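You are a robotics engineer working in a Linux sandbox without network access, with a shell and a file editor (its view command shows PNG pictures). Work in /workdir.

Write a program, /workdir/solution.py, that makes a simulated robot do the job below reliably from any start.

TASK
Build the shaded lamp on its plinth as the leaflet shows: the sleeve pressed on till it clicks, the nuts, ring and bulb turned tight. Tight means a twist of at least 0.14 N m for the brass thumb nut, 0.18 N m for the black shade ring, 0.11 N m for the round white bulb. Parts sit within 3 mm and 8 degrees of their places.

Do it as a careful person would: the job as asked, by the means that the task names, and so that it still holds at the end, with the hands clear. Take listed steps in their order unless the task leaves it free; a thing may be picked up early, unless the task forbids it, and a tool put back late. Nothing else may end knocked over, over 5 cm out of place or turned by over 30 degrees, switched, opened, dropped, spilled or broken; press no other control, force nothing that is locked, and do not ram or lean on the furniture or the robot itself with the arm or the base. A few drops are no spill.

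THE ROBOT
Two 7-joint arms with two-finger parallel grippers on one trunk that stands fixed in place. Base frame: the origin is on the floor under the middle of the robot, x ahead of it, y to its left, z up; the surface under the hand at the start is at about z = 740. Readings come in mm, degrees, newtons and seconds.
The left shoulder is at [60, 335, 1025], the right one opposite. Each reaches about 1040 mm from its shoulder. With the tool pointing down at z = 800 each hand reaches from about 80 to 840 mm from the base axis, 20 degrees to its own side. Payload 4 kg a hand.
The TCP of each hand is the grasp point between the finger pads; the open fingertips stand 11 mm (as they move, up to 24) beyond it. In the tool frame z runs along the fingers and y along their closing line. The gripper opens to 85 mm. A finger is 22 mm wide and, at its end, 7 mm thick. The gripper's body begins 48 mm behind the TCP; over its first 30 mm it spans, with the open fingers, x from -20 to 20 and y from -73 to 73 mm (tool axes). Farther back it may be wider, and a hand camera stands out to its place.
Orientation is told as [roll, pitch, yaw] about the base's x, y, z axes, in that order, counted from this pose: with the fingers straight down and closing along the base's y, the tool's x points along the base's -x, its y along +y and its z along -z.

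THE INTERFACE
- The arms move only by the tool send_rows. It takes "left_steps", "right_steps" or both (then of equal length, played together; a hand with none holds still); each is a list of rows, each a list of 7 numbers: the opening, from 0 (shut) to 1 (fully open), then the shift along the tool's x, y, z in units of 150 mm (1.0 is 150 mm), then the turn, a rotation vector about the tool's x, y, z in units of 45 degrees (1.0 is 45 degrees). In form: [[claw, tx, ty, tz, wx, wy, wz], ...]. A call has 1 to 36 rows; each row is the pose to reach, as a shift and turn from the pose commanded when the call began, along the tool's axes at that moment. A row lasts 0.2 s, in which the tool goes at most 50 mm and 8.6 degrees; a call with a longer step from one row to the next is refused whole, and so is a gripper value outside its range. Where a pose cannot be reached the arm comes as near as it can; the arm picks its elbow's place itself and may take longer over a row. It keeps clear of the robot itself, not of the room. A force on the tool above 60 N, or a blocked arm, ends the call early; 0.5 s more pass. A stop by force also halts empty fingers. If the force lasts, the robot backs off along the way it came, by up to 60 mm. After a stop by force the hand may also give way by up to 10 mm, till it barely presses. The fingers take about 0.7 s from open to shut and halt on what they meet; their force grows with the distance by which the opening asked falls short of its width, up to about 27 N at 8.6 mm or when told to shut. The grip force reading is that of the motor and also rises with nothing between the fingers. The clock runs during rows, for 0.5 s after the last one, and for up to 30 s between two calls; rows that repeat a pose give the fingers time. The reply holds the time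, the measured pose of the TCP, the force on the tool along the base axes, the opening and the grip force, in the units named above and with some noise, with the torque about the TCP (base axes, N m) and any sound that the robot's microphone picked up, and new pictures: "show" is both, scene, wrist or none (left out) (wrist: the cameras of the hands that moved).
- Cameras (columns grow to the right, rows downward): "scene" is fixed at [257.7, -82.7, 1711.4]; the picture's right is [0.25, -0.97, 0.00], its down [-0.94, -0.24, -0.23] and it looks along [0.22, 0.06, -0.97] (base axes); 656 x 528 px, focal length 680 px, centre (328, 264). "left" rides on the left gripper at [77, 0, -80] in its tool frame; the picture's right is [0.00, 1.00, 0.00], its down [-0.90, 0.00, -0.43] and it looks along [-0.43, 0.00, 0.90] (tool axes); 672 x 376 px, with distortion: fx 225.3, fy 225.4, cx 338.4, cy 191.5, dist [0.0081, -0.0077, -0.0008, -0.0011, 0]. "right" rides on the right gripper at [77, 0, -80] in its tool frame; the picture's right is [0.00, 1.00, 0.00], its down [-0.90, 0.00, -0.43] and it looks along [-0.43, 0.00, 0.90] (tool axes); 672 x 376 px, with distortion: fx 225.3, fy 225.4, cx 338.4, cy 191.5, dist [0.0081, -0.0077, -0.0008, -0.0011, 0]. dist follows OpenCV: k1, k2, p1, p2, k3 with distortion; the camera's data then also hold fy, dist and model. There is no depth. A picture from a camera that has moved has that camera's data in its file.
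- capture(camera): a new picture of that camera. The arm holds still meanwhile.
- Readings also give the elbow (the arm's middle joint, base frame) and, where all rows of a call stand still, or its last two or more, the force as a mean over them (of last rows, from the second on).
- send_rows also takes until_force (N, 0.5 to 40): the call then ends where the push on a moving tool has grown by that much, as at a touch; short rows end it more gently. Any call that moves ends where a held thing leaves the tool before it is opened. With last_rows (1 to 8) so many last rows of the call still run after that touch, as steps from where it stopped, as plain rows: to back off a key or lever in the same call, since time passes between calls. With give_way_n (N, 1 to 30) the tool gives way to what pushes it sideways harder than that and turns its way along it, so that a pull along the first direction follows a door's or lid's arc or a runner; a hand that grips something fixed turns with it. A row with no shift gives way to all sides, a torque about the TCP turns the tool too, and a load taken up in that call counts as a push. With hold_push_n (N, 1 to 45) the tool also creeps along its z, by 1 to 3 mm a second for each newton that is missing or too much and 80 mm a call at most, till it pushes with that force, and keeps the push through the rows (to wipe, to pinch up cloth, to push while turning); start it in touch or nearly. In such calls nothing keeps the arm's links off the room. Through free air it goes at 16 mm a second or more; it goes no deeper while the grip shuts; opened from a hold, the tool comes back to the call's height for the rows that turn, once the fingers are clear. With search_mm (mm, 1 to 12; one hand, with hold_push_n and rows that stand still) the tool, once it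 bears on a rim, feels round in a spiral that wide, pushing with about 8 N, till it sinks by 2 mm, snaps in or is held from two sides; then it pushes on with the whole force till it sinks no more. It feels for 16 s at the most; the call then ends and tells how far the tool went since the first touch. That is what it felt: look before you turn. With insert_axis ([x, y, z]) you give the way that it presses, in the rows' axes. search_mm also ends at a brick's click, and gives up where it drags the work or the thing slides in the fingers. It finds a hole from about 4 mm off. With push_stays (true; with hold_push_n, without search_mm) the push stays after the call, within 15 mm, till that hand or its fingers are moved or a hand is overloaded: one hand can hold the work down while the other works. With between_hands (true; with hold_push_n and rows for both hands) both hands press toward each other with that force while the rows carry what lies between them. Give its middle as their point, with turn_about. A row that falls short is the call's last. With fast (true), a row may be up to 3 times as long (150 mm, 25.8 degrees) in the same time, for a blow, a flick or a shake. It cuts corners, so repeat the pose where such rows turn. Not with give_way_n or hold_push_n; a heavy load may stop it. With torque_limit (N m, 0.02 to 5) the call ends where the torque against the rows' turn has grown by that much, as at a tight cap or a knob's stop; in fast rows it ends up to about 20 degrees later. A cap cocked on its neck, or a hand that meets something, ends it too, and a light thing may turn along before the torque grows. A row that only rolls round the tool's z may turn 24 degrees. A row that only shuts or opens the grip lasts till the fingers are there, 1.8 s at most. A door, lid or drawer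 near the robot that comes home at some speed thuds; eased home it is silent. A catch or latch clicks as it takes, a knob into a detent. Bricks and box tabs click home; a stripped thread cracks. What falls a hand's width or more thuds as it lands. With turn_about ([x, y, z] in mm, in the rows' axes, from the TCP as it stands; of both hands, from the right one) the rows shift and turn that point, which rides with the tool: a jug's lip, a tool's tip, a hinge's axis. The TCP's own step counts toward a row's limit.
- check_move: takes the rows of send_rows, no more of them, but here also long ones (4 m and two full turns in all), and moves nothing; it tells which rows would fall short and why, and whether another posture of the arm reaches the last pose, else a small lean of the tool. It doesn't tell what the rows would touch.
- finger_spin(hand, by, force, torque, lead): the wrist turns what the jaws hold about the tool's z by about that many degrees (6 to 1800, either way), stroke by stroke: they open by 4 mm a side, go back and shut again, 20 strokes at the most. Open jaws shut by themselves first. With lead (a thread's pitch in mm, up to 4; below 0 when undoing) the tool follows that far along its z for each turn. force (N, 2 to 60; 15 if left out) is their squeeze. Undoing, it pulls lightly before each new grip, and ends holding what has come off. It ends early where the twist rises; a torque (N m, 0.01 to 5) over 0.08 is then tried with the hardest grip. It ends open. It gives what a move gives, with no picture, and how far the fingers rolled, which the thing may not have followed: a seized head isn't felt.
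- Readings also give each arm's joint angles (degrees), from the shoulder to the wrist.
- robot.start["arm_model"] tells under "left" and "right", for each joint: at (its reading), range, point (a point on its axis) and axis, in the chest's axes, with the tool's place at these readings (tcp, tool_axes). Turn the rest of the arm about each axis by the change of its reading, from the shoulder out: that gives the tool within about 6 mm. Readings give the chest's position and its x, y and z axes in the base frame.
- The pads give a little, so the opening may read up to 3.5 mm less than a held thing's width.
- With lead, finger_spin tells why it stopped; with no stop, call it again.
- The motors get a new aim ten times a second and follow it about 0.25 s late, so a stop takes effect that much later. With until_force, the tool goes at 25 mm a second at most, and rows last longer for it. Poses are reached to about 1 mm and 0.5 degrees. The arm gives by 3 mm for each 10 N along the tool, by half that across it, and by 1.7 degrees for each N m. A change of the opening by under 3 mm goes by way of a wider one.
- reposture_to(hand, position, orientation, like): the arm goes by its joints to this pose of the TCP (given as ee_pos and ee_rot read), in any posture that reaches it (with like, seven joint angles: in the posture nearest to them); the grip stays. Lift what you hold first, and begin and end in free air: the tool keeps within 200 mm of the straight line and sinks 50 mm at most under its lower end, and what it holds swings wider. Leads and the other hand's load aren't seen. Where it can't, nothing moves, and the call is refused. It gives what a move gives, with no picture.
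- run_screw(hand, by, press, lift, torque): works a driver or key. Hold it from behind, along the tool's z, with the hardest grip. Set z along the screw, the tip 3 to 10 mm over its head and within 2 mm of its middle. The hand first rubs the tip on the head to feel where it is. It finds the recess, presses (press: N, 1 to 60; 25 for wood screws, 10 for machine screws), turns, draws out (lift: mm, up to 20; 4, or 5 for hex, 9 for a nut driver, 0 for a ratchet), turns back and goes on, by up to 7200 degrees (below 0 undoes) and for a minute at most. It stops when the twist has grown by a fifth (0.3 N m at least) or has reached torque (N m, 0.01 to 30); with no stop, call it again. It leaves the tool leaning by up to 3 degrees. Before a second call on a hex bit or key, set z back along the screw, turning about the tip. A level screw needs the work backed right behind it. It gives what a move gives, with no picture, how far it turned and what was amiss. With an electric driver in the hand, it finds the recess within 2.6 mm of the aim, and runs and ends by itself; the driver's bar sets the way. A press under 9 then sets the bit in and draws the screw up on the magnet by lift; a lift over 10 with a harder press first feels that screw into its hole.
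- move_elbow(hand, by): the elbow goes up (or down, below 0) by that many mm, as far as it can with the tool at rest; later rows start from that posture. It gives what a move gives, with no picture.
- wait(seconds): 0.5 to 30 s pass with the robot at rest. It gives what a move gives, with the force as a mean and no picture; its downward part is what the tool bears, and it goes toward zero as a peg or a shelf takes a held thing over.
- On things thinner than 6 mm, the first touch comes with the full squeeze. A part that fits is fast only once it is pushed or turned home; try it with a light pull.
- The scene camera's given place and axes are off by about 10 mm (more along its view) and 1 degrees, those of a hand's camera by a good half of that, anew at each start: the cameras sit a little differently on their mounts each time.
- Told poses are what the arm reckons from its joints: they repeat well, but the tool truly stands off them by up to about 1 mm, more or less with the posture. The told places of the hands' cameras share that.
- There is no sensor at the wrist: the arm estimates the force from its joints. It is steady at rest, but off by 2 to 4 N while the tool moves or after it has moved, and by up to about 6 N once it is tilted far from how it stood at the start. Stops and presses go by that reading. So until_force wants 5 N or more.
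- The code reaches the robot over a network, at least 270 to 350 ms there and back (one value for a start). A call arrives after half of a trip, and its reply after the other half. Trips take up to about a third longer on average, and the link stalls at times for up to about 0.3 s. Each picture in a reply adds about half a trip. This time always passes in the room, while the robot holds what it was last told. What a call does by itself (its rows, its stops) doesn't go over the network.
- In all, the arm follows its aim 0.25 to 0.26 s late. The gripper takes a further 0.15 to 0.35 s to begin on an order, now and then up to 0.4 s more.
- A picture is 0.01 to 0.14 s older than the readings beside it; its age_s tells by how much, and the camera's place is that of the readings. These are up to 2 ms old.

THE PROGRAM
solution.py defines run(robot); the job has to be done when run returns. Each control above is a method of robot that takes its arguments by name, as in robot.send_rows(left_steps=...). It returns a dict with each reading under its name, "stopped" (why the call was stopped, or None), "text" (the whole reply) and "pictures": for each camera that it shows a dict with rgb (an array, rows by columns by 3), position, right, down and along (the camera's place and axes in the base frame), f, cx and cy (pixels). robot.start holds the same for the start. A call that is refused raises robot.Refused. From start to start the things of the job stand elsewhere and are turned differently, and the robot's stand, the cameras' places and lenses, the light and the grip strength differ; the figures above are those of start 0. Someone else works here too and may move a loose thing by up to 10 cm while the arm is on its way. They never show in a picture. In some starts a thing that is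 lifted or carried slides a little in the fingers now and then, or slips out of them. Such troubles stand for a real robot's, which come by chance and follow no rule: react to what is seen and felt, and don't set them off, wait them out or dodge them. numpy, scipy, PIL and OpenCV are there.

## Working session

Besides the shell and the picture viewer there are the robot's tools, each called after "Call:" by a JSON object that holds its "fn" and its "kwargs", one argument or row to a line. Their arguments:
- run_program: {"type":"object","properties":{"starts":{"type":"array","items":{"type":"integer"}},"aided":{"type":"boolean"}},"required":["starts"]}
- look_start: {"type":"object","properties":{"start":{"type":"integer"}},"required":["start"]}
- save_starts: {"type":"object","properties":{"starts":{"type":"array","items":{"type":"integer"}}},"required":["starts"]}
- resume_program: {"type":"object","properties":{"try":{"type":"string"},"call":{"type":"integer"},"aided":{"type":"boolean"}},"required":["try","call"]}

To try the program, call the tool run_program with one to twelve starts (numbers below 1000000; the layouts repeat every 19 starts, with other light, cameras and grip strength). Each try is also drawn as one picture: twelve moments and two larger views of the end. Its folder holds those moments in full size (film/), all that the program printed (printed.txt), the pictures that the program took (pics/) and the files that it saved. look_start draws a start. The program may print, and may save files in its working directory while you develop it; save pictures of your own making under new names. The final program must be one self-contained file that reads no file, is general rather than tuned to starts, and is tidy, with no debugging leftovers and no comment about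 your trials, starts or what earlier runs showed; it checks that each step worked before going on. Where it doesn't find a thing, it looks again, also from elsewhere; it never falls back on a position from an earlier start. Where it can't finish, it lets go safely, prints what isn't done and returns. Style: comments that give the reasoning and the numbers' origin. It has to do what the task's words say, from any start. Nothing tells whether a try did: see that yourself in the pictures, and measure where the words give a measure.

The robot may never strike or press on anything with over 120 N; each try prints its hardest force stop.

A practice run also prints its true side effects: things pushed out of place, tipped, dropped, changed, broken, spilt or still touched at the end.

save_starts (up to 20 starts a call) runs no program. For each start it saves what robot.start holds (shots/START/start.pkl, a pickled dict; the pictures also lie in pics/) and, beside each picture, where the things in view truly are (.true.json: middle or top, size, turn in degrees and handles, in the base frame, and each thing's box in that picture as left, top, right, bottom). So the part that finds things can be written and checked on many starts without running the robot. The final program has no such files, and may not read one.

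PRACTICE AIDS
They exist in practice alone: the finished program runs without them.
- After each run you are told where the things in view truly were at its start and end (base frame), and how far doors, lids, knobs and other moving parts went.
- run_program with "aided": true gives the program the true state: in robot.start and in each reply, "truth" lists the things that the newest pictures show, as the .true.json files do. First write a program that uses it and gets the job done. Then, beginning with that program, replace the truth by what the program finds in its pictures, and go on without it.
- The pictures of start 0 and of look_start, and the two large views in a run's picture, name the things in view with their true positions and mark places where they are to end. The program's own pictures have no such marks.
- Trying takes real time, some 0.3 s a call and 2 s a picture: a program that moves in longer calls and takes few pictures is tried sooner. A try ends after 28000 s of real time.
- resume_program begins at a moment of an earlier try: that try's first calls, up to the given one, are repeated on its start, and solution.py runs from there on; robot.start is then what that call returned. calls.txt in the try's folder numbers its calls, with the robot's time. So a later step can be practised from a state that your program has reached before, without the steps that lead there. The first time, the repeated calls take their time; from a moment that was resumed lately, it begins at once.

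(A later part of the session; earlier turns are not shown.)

Call:
{"fn": "run_program", "kwargs": {
  "starts": [137,138,140,141,143,144,145,146,147,150],
  "aided": true
}}

```text
start 137: the program ran to its end; ended at 891 s after 442 calls; force stops 0; side effects: none; picture: runs/032_start137/film.png
truly, at the start (base frame, mm): porcelain lamp holder middle [438.0, 322.0, 759.0], turned -180.0 degrees; contact insert middle [329.0, 37.0, 761.0], turned -88.0 degrees; enamel lamp shade middle [411.0, -116.0, 763.0], turned -170.0 degrees; brass thumb nut middle [297.0, 231.0, 758.0], turned -101.0 degrees; brass thumb nut middle [216.0, 197.0, 750.0], turned 140.0 degrees; black holder sleeve middle [310.0, 299.0, 772.0], turned 20.0 degrees; black shade ring middle [263.0, 46.0, 758.0], turned -84.0 degrees; round white bulb middle [237.0, -47.0, 779.0], turned -15.0 degrees; lamp plinth middle [425.0, 60.0, 769.0], turned -90.0 degrees; shaded lamp work board middle [375.0, 60.0, 757.0], turned -90.0 degrees; shaded lamp leaflet middle [641.0, 59.0, 873.0], turned -85.0 degrees; orange pin keeper middle [385.0, -263.0, 758.0], turned -90.0 degrees; flat mains blade middle [395.0, -321.0, 766.0], turned -90.0 degrees; green circuit board middle [315.0, -325.0, 766.0], turned -90.0 degrees
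truly, at the end (base frame, mm): porcelain lamp holder middle [502.0, 68.0, 759.0], turned 90.0 degrees; contact insert middle [329.0, 37.0, 761.0], turned -88.0 degrees; enamel lamp shade middle [411.0, -116.0, 763.0], turned -170.0 degrees; brass thumb nut middle [297.0, 231.0, 758.0], turned -101.0 degrees; brass thumb nut middle [216.0, 197.0, 750.0], turned 140.0 degrees; black holder sleeve middle [310.0, 299.0, 772.0], turned 20.0 degrees; black shade ring middle [263.0, 46.0, 758.0], turned -84.0 degrees; round white bulb middle [237.0, -47.0, 779.0], turned -15.0 degrees; night light back shell middle [391.0, -455.0, 783.0], turned -90.0 degrees; flat mains blade middle [395.0, -359.0, 766.0], turned -90.0 degrees; flat mains blade middle [395.0, -321.0, 766.0], turned -90.0 degrees; night light work board middle [350.0, -455.0, 759.0], turned -90.0 degrees; panda eye middle [328.0, -535.0, 761.0], turned -90.0 degrees; black panda ear middle [274.0, -505.0, 763.0], turned -90.0 degrees; night light leaflet middle [604.0, -455.0, 873.0], turned -90.0 degrees; green circuit board middle [315.0, -325.0, 766.0], turned -90.0 degrees
Stopped: 8 tries at the holder failed. Not done: holder, thumb nut, thumb nut, insert, sleeve, shade, shade ring, bulb

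start 138: the program ran to its end; ended at 353 s after 182 calls; force stops 0; side effects: none; picture: runs/032_start138/film.png
truly, at the start (base frame, mm): porcelain lamp holder middle [550.0, 145.0, 759.0], turned -90.0 degrees; contact insert middle [331.0, -11.0, 749.0], turned -27.0 degrees; enamel lamp shade middle [525.0, -235.0, 763.0], turned -90.0 degrees; brass thumb nut middle [610.0, 71.0, 750.0], turned 85.0 degrees; brass thumb nut middle [437.0, -48.0, 758.0], turned 51.0 degrees; black holder sleeve middle [404.0, 210.0, 772.0], turned -166.0 degrees; black shade ring middle [480.0, 73.0, 758.0], turned 95.0 degrees; round white bulb middle [334.0, -152.0, 779.0], turned -42.0 degrees; lamp plinth middle [525.0, -40.0, 769.0], turned -90.0 degrees; shaded lamp work board middle [475.0, -40.0, 757.0], turned -90.0 degrees; orange pin keeper middle [485.0, -363.0, 758.0], turned -90.0 degrees; green circuit board middle [415.0, -425.0, 766.0], turned -90.0 degrees; flat mains blade middle [495.0, -421.0, 766.0], turned -90.0 degrees; shaded lamp leaflet middle [753.0, -65.0, 873.0], turned -92.0 degrees; flat mains blade middle [495.0, -459.0, 766.0], turned -90.0 degrees
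truly, at the end (base frame, mm): porcelain lamp holder middle [624.0, 8.0, 747.0], turned -90.0 degrees; contact insert middle [331.0, -11.0, 749.0], turned -27.0 degrees; enamel lamp shade middle [525.0, -235.0, 763.0], turned -90.0 degrees; brass thumb nut middle [617.0, 77.0, 750.0], turned 133.0 degrees; brass thumb nut middle [437.0, -48.0, 758.0], turned 51.0 degrees; black holder sleeve middle [404.0, 210.0, 772.0], turned -166.0 degrees; black shade ring middle [480.0, 73.0, 758.0], turned 95.0 degrees; round white bulb middle [334.0, -152.0, 779.0], turned -42.0 degrees; green circuit board middle [415.0, -425.0, 766.0], turned -90.0 degrees; flat mains blade middle [495.0, -459.0, 766.0], turned -90.0 degrees; flat mains blade middle [495.0, -421.0, 766.0], turned -90.0 degrees; night light back shell middle [491.0, -555.0, 783.0], turned -90.0 degrees; orange pin keeper middle [485.0, -363.0, 758.0], turned -90.0 degrees; black panda ear middle [374.0, -605.0, 763.0], turned -90.0 degrees; night light work board middle [450.0, -555.0, 759.0], turned -90.0 degrees; panda eye middle [428.0, -635.0, 761.0], turned -90.0 degrees
Stopped: 8 tries at the holder failed. Not done: holder, thumb nut, thumb nut, insert, sleeve, shade, shade ring, bulb

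start 140: the program ran to its end; ended at 1623 s after 863 calls; force stops 0; side effects: none; picture: runs/032_start140/film.png
truly, at the start (base frame, mm): porcelain lamp holder middle [513.0, 171.0, 759.0], turned 0.0 degrees; contact insert middle [334.0, 148.0, 749.0], turned -77.0 degrees; enamel lamp shade middle [546.0, -156.0, 763.0], turned -176.0 degrees; brass thumb nut middle [366.0, 279.0, 758.0], turned 17.0 degrees; brass thumb nut middle [607.0, 117.0, 750.0], turned -135.0 degrees; black holder sleeve middle [386.0, 211.0, 772.0], turned -169.0 degrees; black shade ring middle [361.0, -120.0, 758.0], turned 176.0 degrees; round white bulb middle [403.0, 30.0, 791.0], turned -51.0 degrees; orange pin keeper middle [485.0, -263.0, 758.0], turned -90.0 degrees; flat mains blade middle [495.0, -321.0, 766.0], turned -90.0 degrees; flat mains blade middle [495.0, -359.0, 766.0], turned -90.0 degrees; green circuit board middle [415.0, -325.0, 766.0], turned -90.0 degrees; lamp plinth middle [525.0, 60.0, 769.0], turned -90.0 degrees; shaded lamp work board middle [475.0, 60.0, 757.0], turned -90.0 degrees; night light back shell middle [491.0, -455.0, 783.0], turned -90.0 degrees; shaded lamp leaflet middle [739.0, -4.0, 873.0], turned -93.0 degrees
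truly, at the end (base frame, mm): porcelain lamp holder middle [525.0, 61.0, 781.0], turned 90.0 degrees; contact insert middle [413.0, 53.0, 761.0], turned -127.0 degrees; enamel lamp shade middle [546.0, -156.0, 763.0], turned -176.0 degrees; brass thumb nut middle [525.0, 14.0, 786.0], turned -63.0 degrees; brass thumb nut middle [526.0, 106.0, 791.0], turned 141.0 degrees; black holder sleeve middle [386.0, 211.0, 772.0], turned -169.0 degrees; black shade ring middle [361.0, -120.0, 758.0], turned 176.0 degrees; round white bulb middle [411.0, -100.0, 771.0], turned -88.0 degrees; black panda ear middle [374.0, -505.0, 763.0], turned -90.0 degrees; night light back shell middle [491.0, -455.0, 783.0], turned -90.0 degrees; panda eye middle [428.0, -535.0, 761.0], turned -90.0 degrees; night light work board middle [450.0, -455.0, 759.0], turned -90.0 degrees; black panda ear middle [374.0, -565.0, 763.0], turned -90.0 degrees; flat mains blade middle [495.0, -359.0, 766.0], turned -90.0 degrees; green circuit board middle [415.0, -325.0, 766.0], turned -90.0 degrees; flat mains blade middle [495.0, -321.0, 766.0], turned -90.0 degrees
Stopped: 8 tries at the insert failed. Not done: insert, sleeve, shade, shade ring, bulb

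start 141: the program ran to its end; ended at 1115 s after 574 calls; force stops 0; side effects: none; picture: runs/032_start141/film.png
truly, at the start (base frame, mm): porcelain lamp holder middle [554.0, 115.0, 759.0], turned 72.0 degrees; contact insert middle [340.0, 229.0, 754.0], turned -95.0 degrees; enamel lamp shade middle [543.0, -196.0, 763.0], turned 92.0 degrees; brass thumb nut middle [333.0, 173.0, 746.0], turned 60.0 degrees; brass thumb nut middle [388.0, 116.0, 758.0], turned 32.0 degrees; black holder sleeve middle [378.0, 39.0, 772.0], turned -68.0 degrees; black shade ring middle [342.0, -288.0, 754.0], turned 178.0 degrees; round white bulb middle [418.0, -53.0, 791.0], turned 85.0 degrees; orange pin keeper middle [485.0, -363.0, 758.0], turned -90.0 degrees; flat mains blade middle [495.0, -421.0, 766.0], turned -90.0 degrees; green circuit board middle [415.0, -425.0, 766.0], turned -90.0 degrees; flat mains blade middle [495.0, -459.0, 766.0], turned -90.0 degrees; lamp plinth middle [525.0, -40.0, 769.0], turned -90.0 degrees; shaded lamp leaflet middle [728.0, -18.0, 873.0], turned -89.0 degrees; shaded lamp work board middle [475.0, -40.0, 757.0], turned -90.0 degrees; night light back shell middle [491.0, -555.0, 783.0], turned -90.0 degrees
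truly, at the end (base frame, mm): porcelain lamp holder middle [601.0, -41.0, 759.0], turned 90.0 degrees; contact insert middle [340.0, 229.0, 754.0], turned -95.0 degrees; enamel lamp shade middle [543.0, -196.0, 763.0], turned 92.0 degrees; brass thumb nut middle [333.0, 173.0, 746.0], turned 60.0 degrees; brass thumb nut middle [388.0, 116.0, 758.0], turned 32.0 degrees; black holder sleeve middle [378.0, 39.0, 772.0], turned -68.0 degrees; black shade ring middle [342.0, -288.0, 754.0], turned 178.0 degrees; round white bulb middle [418.0, -53.0, 791.0], turned 85.0 degrees; green circuit board middle [415.0, -425.0, 766.0], turned -90.0 degrees; flat mains blade middle [495.0, -421.0, 766.0], turned -90.0 degrees; flat mains blade middle [495.0, -459.0, 766.0], turned -90.0 degrees; night light back shell middle [491.0, -555.0, 783.0], turned -90.0 degrees; orange pin keeper middle [485.0, -363.0, 758.0], turned -90.0 degrees; black panda ear middle [374.0, -605.0, 763.0], turned -90.0 degrees; night light work board middle [450.0, -555.0, 759.0], turned -90.0 degrees; panda eye middle [428.0, -635.0, 761.0], turned -90.0 degrees
Stopped: 8 tries at the holder failed. Not done: holder, thumb nut, thumb nut, insert, sleeve, shade, shade ring, bulb

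start 143: the program ran to its end; ended at 858 s after 436 calls; force stops 0; side effects: none; picture: runs/032_start143/film.png
truly, at the start (base frame, mm): porcelain lamp holder middle [499.0, 209.0, 759.0], turned -45.0 degrees; contact insert middle [392.0, 89.0, 761.0], turned -118.0 degrees; enamel lamp shade middle [750.0, -78.0, 763.0], turned -45.0 degrees; brass thumb nut middle [489.0, 124.0, 758.0], turned 41.0 degrees; brass thumb nut middle [578.0, -164.0, 750.0], turned -92.0 degrees; black holder sleeve middle [488.0, 25.0, 772.0], turned -29.0 degrees; black shade ring middle [571.0, -67.0, 758.0], turned -66.0 degrees; round white bulb middle [619.0, -217.0, 779.0], turned 108.0 degrees; lamp plinth middle [612.0, 60.0, 769.0], turned -45.0 degrees; shaded lamp work board middle [576.0, 25.0, 757.0], turned -45.0 degrees; shaded lamp leaflet middle [769.0, 226.0, 873.0], turned -43.0 degrees
truly, at the end (base frame, mm): porcelain lamp holder middle [611.0, 61.0, 781.0], turned -46.0 degrees; contact insert middle [521.0, 21.0, 761.0], turned -27.0 degrees; enamel lamp shade middle [750.0, -78.0, 763.0], turned -45.0 degrees; brass thumb nut middle [644.0, 27.0, 786.0], turned 78.0 degrees; brass thumb nut middle [579.0, 93.0, 791.0], turned 51.0 degrees; black holder sleeve middle [480.0, 22.0, 772.0], turned -37.0 degrees; black shade ring middle [571.0, -67.0, 758.0], turned -66.0 degrees; round white bulb middle [619.0, -217.0, 779.0], turned 108.0 degrees; door middle [369.0, 864.0, 999.0], turned to 0.0 degrees (shut 0.0, open 100.0)
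truly, parts that move: door turns from 0 (shut) to 100 (open) degrees: 0 at the start, 0 to 0 on the way, 0 at the end; door lever turns from 0 (shut) to 40 (open) degrees: -0 at the start, -0 to -0 on the way, -0 at the end
Stopped: 8 tries at the insert failed. Not done: insert, sleeve, shade, shade ring, bulb

start 144: the program ran to its end; ended at 996 s after 493 calls; force stops 0; side effects: none; picture: runs/032_start144/film.png
truly, at the start (base frame, mm): porcelain lamp holder middle [459.0, 360.0, 759.0], turned -173.0 degrees; contact insert middle [482.0, 284.0, 761.0], turned -123.0 degrees; enamel lamp shade middle [425.0, -85.0, 763.0], turned -90.0 degrees; brass thumb nut middle [369.0, 387.0, 750.0], turned 67.0 degrees; brass thumb nut middle [299.0, 255.0, 758.0], turned -122.0 degrees; black holder sleeve middle [296.0, 168.0, 772.0], turned 96.0 degrees; black shade ring middle [249.0, 46.0, 758.0], turned 113.0 degrees; round white bulb middle [294.0, -63.0, 791.0], turned 6.0 degrees; lamp plinth middle [425.0, 110.0, 769.0], turned -90.0 degrees; shaded lamp work board middle [375.0, 110.0, 757.0], turned -90.0 degrees; shaded lamp leaflet middle [625.0, 77.0, 873.0], turned -92.0 degrees; orange pin keeper middle [385.0, -213.0, 758.0], turned -90.0 degrees; flat mains blade middle [395.0, -271.0, 766.0], turned -90.0 degrees; green circuit board middle [315.0, -275.0, 766.0], turned -90.0 degrees; flat mains blade middle [395.0, -309.0, 766.0], turned -90.0 degrees
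truly, at the end (base frame, mm): porcelain lamp holder middle [502.0, 128.0, 759.0], turned 90.0 degrees; contact insert middle [482.0, 284.0, 761.0], turned -123.0 degrees; enamel lamp shade middle [425.0, -85.0, 763.0], turned -90.0 degrees; brass thumb nut middle [369.0, 387.0, 750.0], turned 67.0 degrees; brass thumb nut middle [299.0, 255.0, 758.0], turned -122.0 degrees; black holder sleeve middle [296.0, 168.0, 772.0], turned 96.0 degrees; black shade ring middle [249.0, 46.0, 758.0], turned 113.0 degrees; round white bulb middle [294.0, -63.0, 791.0], turned 6.0 degrees; night light back shell middle [391.0, -405.0, 783.0], turned -90.0 degrees; panda eye middle [328.0, -485.0, 761.0], turned -90.0 degrees; black panda ear middle [274.0, -455.0, 763.0], turned -90.0 degrees; night light work board middle [350.0, -405.0, 759.0], turned -90.0 degrees; flat mains blade middle [395.0, -309.0, 766.0], turned -90.0 degrees; black panda ear middle [274.0, -515.0, 763.0], turned -90.0 degrees; night light leaflet middle [604.0, -405.0, 873.0], turned -90.0 degrees; flat mains blade middle [395.0, -271.0, 766.0], turned -90.0 degrees
Stopped: 8 tries at the holder failed. Not done: holder, thumb nut, thumb nut, insert, sleeve, shade, shade ring, bulb

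start 145: the program ran to its end; ended at 952 s after 488 calls; force stops 0; side effects: none; picture: runs/032_start145/film.png
truly, at the start (base frame, mm): porcelain lamp holder middle [432.0, 262.0, 759.0], turned -95.0 degrees; contact insert middle [279.0, 79.0, 761.0], turned -58.0 degrees; enamel lamp shade middle [425.0, -108.0, 763.0], turned -15.0 degrees; brass thumb nut middle [292.0, 307.0, 758.0], turned -117.0 degrees; brass thumb nut middle [230.0, -13.0, 746.0], turned -172.0 degrees; black holder sleeve middle [233.0, 260.0, 766.0], turned -90.0 degrees; black shade ring middle [310.0, -55.0, 758.0], turned -90.0 degrees; round white bulb middle [235.0, -155.0, 779.0], turned 89.0 degrees; orange pin keeper middle [385.0, -263.0, 758.0], turned -90.0 degrees; flat mains blade middle [395.0, -321.0, 766.0], turned -90.0 degrees; flat mains blade middle [395.0, -359.0, 766.0], turned -90.0 degrees; shaded lamp leaflet middle [646.0, 39.0, 873.0], turned -95.0 degrees; night light leaflet middle [604.0, -455.0, 873.0], turned -90.0 degrees; lamp plinth middle [425.0, 60.0, 769.0], turned -90.0 degrees; green circuit board middle [315.0, -325.0, 766.0], turned -90.0 degrees; shaded lamp work board middle [375.0, 60.0, 757.0], turned -90.0 degrees
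truly, at the end (base frame, mm): porcelain lamp holder middle [504.0, 93.0, 759.0], turned -89.0 degrees; contact insert middle [279.0, 79.0, 761.0], turned -58.0 degrees; enamel lamp shade middle [425.0, -108.0, 763.0], turned -15.0 degrees; brass thumb nut middle [292.0, 307.0, 758.0], turned -117.0 degrees; brass thumb nut middle [230.0, -13.0, 746.0], turned -172.0 degrees; black holder sleeve middle [233.0, 260.0, 766.0], turned -90.0 degrees; black shade ring middle [310.0, -55.0, 758.0], turned -90.0 degrees; round white bulb middle [235.0, -155.0, 779.0], turned 89.0 degrees; night light back shell middle [391.0, -455.0, 783.0], turned -90.0 degrees; flat mains blade middle [395.0, -359.0, 766.0], turned -90.0 degrees; flat mains blade middle [395.0, -321.0, 766.0], turned -90.0 degrees; night light work board middle [350.0, -455.0, 759.0], turned -90.0 degrees; panda eye middle [328.0, -535.0, 761.0], turned -90.0 degrees; black panda ear middle [274.0, -505.0, 763.0], turned -90.0 degrees; night light leaflet middle [604.0, -455.0, 873.0], turned -90.0 degrees; green circuit board middle [315.0, -325.0, 766.0], turned -90.0 degrees
Stopped: 8 tries at the holder failed. Not done: holder, thumb nut, thumb nut, insert, sleeve, shade, shade ring, bulb

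start 146: the program ran to its end; ended at 1104 s after 535 calls; force stops 0; side effects: none; picture: runs/032_start146/film.png
truly, at the start (base frame, mm): porcelain lamp holder middle [586.0, 281.0, 759.0], turned 92.0 degrees; contact insert middle [382.0, 125.0, 761.0], turned -13.0 degrees; enamel lamp shade middle [544.0, -146.0, 763.0], turned 14.0 degrees; brass thumb nut middle [463.0, -37.0, 758.0], turned -7.0 degrees; brass thumb nut middle [341.0, 243.0, 750.0], turned -140.0 degrees; black holder sleeve middle [413.0, 199.0, 772.0], turned 176.0 degrees; black shade ring middle [349.0, -97.0, 758.0], turned 60.0 degrees; round white bulb middle [384.0, 25.0, 791.0], turned -130.0 degrees; orange pin keeper middle [485.0, -263.0, 758.0], turned -90.0 degrees; flat mains blade middle [495.0, -321.0, 766.0], turned -90.0 degrees; green circuit board middle [415.0, -325.0, 766.0], turned -90.0 degrees; flat mains blade middle [495.0, -359.0, 766.0], turned -90.0 degrees; lamp plinth middle [525.0, 60.0, 769.0], turned -90.0 degrees; shaded lamp work board middle [475.0, 60.0, 757.0], turned -90.0 degrees; night light back shell middle [491.0, -455.0, 783.0], turned -90.0 degrees
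truly, at the end (base frame, mm): porcelain lamp holder middle [526.0, 61.0, 781.0], turned 89.0 degrees; contact insert middle [387.0, 59.0, 761.0], turned -67.0 degrees; enamel lamp shade middle [544.0, -146.0, 763.0], turned 14.0 degrees; brass thumb nut middle [524.0, 14.0, 786.0], turned -18.0 degrees; brass thumb nut middle [528.0, 98.0, 788.0], turned -106.0 degrees; black holder sleeve middle [413.0, 199.0, 772.0], turned 176.0 degrees; black shade ring middle [348.0, -97.0, 757.0], turned 60.0 degrees; round white bulb middle [384.0, 25.0, 791.0], turned -130.0 degrees; black panda ear middle [374.0, -505.0, 763.0], turned -90.0 degrees; night light back shell middle [491.0, -455.0, 783.0], turned -90.0 degrees; panda eye middle [428.0, -535.0, 761.0], turned -90.0 degrees; flat mains blade middle [495.0, -359.0, 766.0], turned -90.0 degrees; night light work board middle [450.0, -455.0, 759.0], turned -90.0 degrees; green circuit board middle [415.0, -325.0, 766.0], turned -90.0 degrees; black panda ear middle [374.0, -565.0, 763.0], turned -90.0 degrees; flat mains blade middle [495.0, -321.0, 766.0], turned -90.0 degrees
Stopped: 8 tries at the insert failed. Not done: insert, sleeve, shade, shade ring, bulb

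start 147: the program ran to its end; ended at 1786 s after 972 calls; force stops 0; side effects: lamp sleeve on the floor; picture: runs/032_start147/film.png
truly, at the start (base frame, mm): porcelain lamp holder middle [626.0, 161.0, 759.0], turned 97.0 degrees; contact insert middle [552.0, 89.0, 761.0], turned -116.0 degrees; enamel lamp shade middle [575.0, -235.0, 763.0], turned -90.0 degrees; brass thumb nut middle [420.0, 163.0, 758.0], turned 52.0 degrees; brass thumb nut middle [534.0, 167.0, 758.0], turned 167.0 degrees; black holder sleeve middle [468.0, 104.0, 772.0], turned 77.0 degrees; black shade ring middle [441.0, -40.0, 758.0], turned 75.0 degrees; round white bulb middle [459.0, -133.0, 791.0], turned -97.0 degrees; shaded lamp work board middle [525.0, -40.0, 757.0], turned -90.0 degrees; lamp plinth middle [575.0, -40.0, 769.0], turned -90.0 degrees; orange pin keeper middle [535.0, -363.0, 758.0], turned -90.0 degrees; green circuit board middle [465.0, -425.0, 766.0], turned -90.0 degrees; flat mains blade middle [545.0, -421.0, 766.0], turned -90.0 degrees; flat mains blade middle [545.0, -459.0, 766.0], turned -90.0 degrees; shaded lamp leaflet middle [791.0, -38.0, 873.0], turned -86.0 degrees
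truly, at the end (base frame, mm): porcelain lamp holder middle [575.0, -40.0, 781.0], turned 90.0 degrees; contact insert middle [575.0, -41.0, 789.0], turned -39.0 degrees; enamel lamp shade middle [575.0, -235.0, 763.0], turned -90.0 degrees; brass thumb nut middle [575.0, 6.0, 791.0], turned 55.0 degrees; brass thumb nut middle [575.0, -86.0, 786.0], turned 48.0 degrees; black shade ring middle [440.0, -40.0, 758.0], turned 75.0 degrees; round white bulb middle [459.0, -133.0, 791.0], turned -97.0 degrees; green circuit board middle [465.0, -425.0, 766.0], turned -90.0 degrees; flat mains blade middle [545.0, -421.0, 766.0], turned -90.0 degrees; flat mains blade middle [545.0, -459.0, 766.0], turned -90.0 degrees; black panda ear middle [424.0, -605.0, 763.0], turned -90.0 degrees; night light back shell middle [541.0, -555.0, 783.0], turned -90.0 degrees; orange pin keeper middle [535.0, -363.0, 758.0], turned -90.0 degrees; night light work board middle [500.0, -555.0, 759.0], turned -90.0 degrees; panda eye middle [478.0, -635.0, 761.0], turned -90.0 degrees; black panda ear middle [424.0, -665.0, 763.0], turned -90.0 degrees
Stopped: 8 tries at the sleeve failed. Not done: sleeve, shade, shade ring, bulb

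start 150: the program ran to its end; ended at 914 s after 452 calls; force stops 0; side effects: none; picture: runs/032_start150/film.png
truly, at the start (base frame, mm): porcelain lamp holder middle [474.0, 138.0, 759.0], turned 86.0 degrees; contact insert middle [409.0, 218.0, 761.0], turned 149.0 degrees; enamel lamp shade middle [436.0, -217.0, 763.0], turned -81.0 degrees; brass thumb nut middle [241.0, 22.0, 750.0], turned 83.0 degrees; brass thumb nut middle [241.0, 200.0, 748.0], turned 37.0 degrees; black holder sleeve middle [231.0, 121.0, 765.0], turned 86.0 degrees; black shade ring middle [243.0, -139.0, 755.0], turned 68.0 degrees; round white bulb middle [235.0, -254.0, 779.0], turned -125.0 degrees; orange pin keeper middle [385.0, -363.0, 758.0], turned -90.0 degrees; flat mains blade middle [395.0, -421.0, 766.0], turned -90.0 degrees; shaded lamp leaflet middle [644.0, -20.0, 873.0], turned -93.0 degrees; lamp plinth middle [425.0, -40.0, 769.0], turned -90.0 degrees; flat mains blade middle [395.0, -459.0, 766.0], turned -90.0 degrees; shaded lamp work board middle [375.0, -40.0, 757.0], turned -90.0 degrees; green circuit board middle [315.0, -425.0, 766.0], turned -90.0 degrees; night light leaflet middle [604.0, -555.0, 873.0], turned -90.0 degrees
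truly, at the end (base frame, mm): porcelain lamp holder middle [502.0, -17.0, 759.0], turned 90.0 degrees; contact insert middle [409.0, 218.0, 761.0], turned 149.0 degrees; enamel lamp shade middle [436.0, -217.0, 763.0], turned -81.0 degrees; brass thumb nut middle [241.0, 22.0, 750.0], turned 83.0 degrees; brass thumb nut middle [241.0, 200.0, 748.0], turned 37.0 degrees; black holder sleeve middle [231.0, 121.0, 765.0], turned 86.0 degrees; black shade ring middle [243.0, -139.0, 755.0], turned 68.0 degrees; round white bulb middle [235.0, -254.0, 779.0], turned -125.0 degrees; flat mains blade middle [395.0, -421.0, 766.0], turned -90.0 degrees; flat mains blade middle [395.0, -459.0, 766.0], turned -90.0 degrees; night light back shell middle [391.0, -555.0, 783.0], turned -90.0 degrees; green circuit board middle [315.0, -425.0, 766.0], turned -90.0 degrees; orange pin keeper middle [385.0, -363.0, 758.0], turned -90.0 degrees; night light work board middle [350.0, -555.0, 759.0], turned -90.0 degrees; night light leaflet middle [604.0, -555.0, 873.0], turned -90.0 degrees; black panda ear middle [274.0, -605.0, 763.0], turned -90.0 degrees
Stopped: 8 tries at the holder failed. Not done: holder, thumb nut, thumb nut, insert, sleeve, shade, shade ring, bulb
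```

```bash
cd /workdir; ls runs | tail -15; wc -l dev/src/*.py
```

```text
031_start122
031_start124
031_start126
031_start128
031_start130
032_start137
032_start138
032_start140
032_start141
032_start143
032_start144
032_start145
032_start146
032_start147
032_start150
  250 dev/src/a_geo.py
   64 dev/src/b_shapes.py
  219 dev/src/c_view.py
  213 dev/src/d_find.py
  202 dev/src/e_arm.py
  656 dev/src/f_job.py
 1604 total
```

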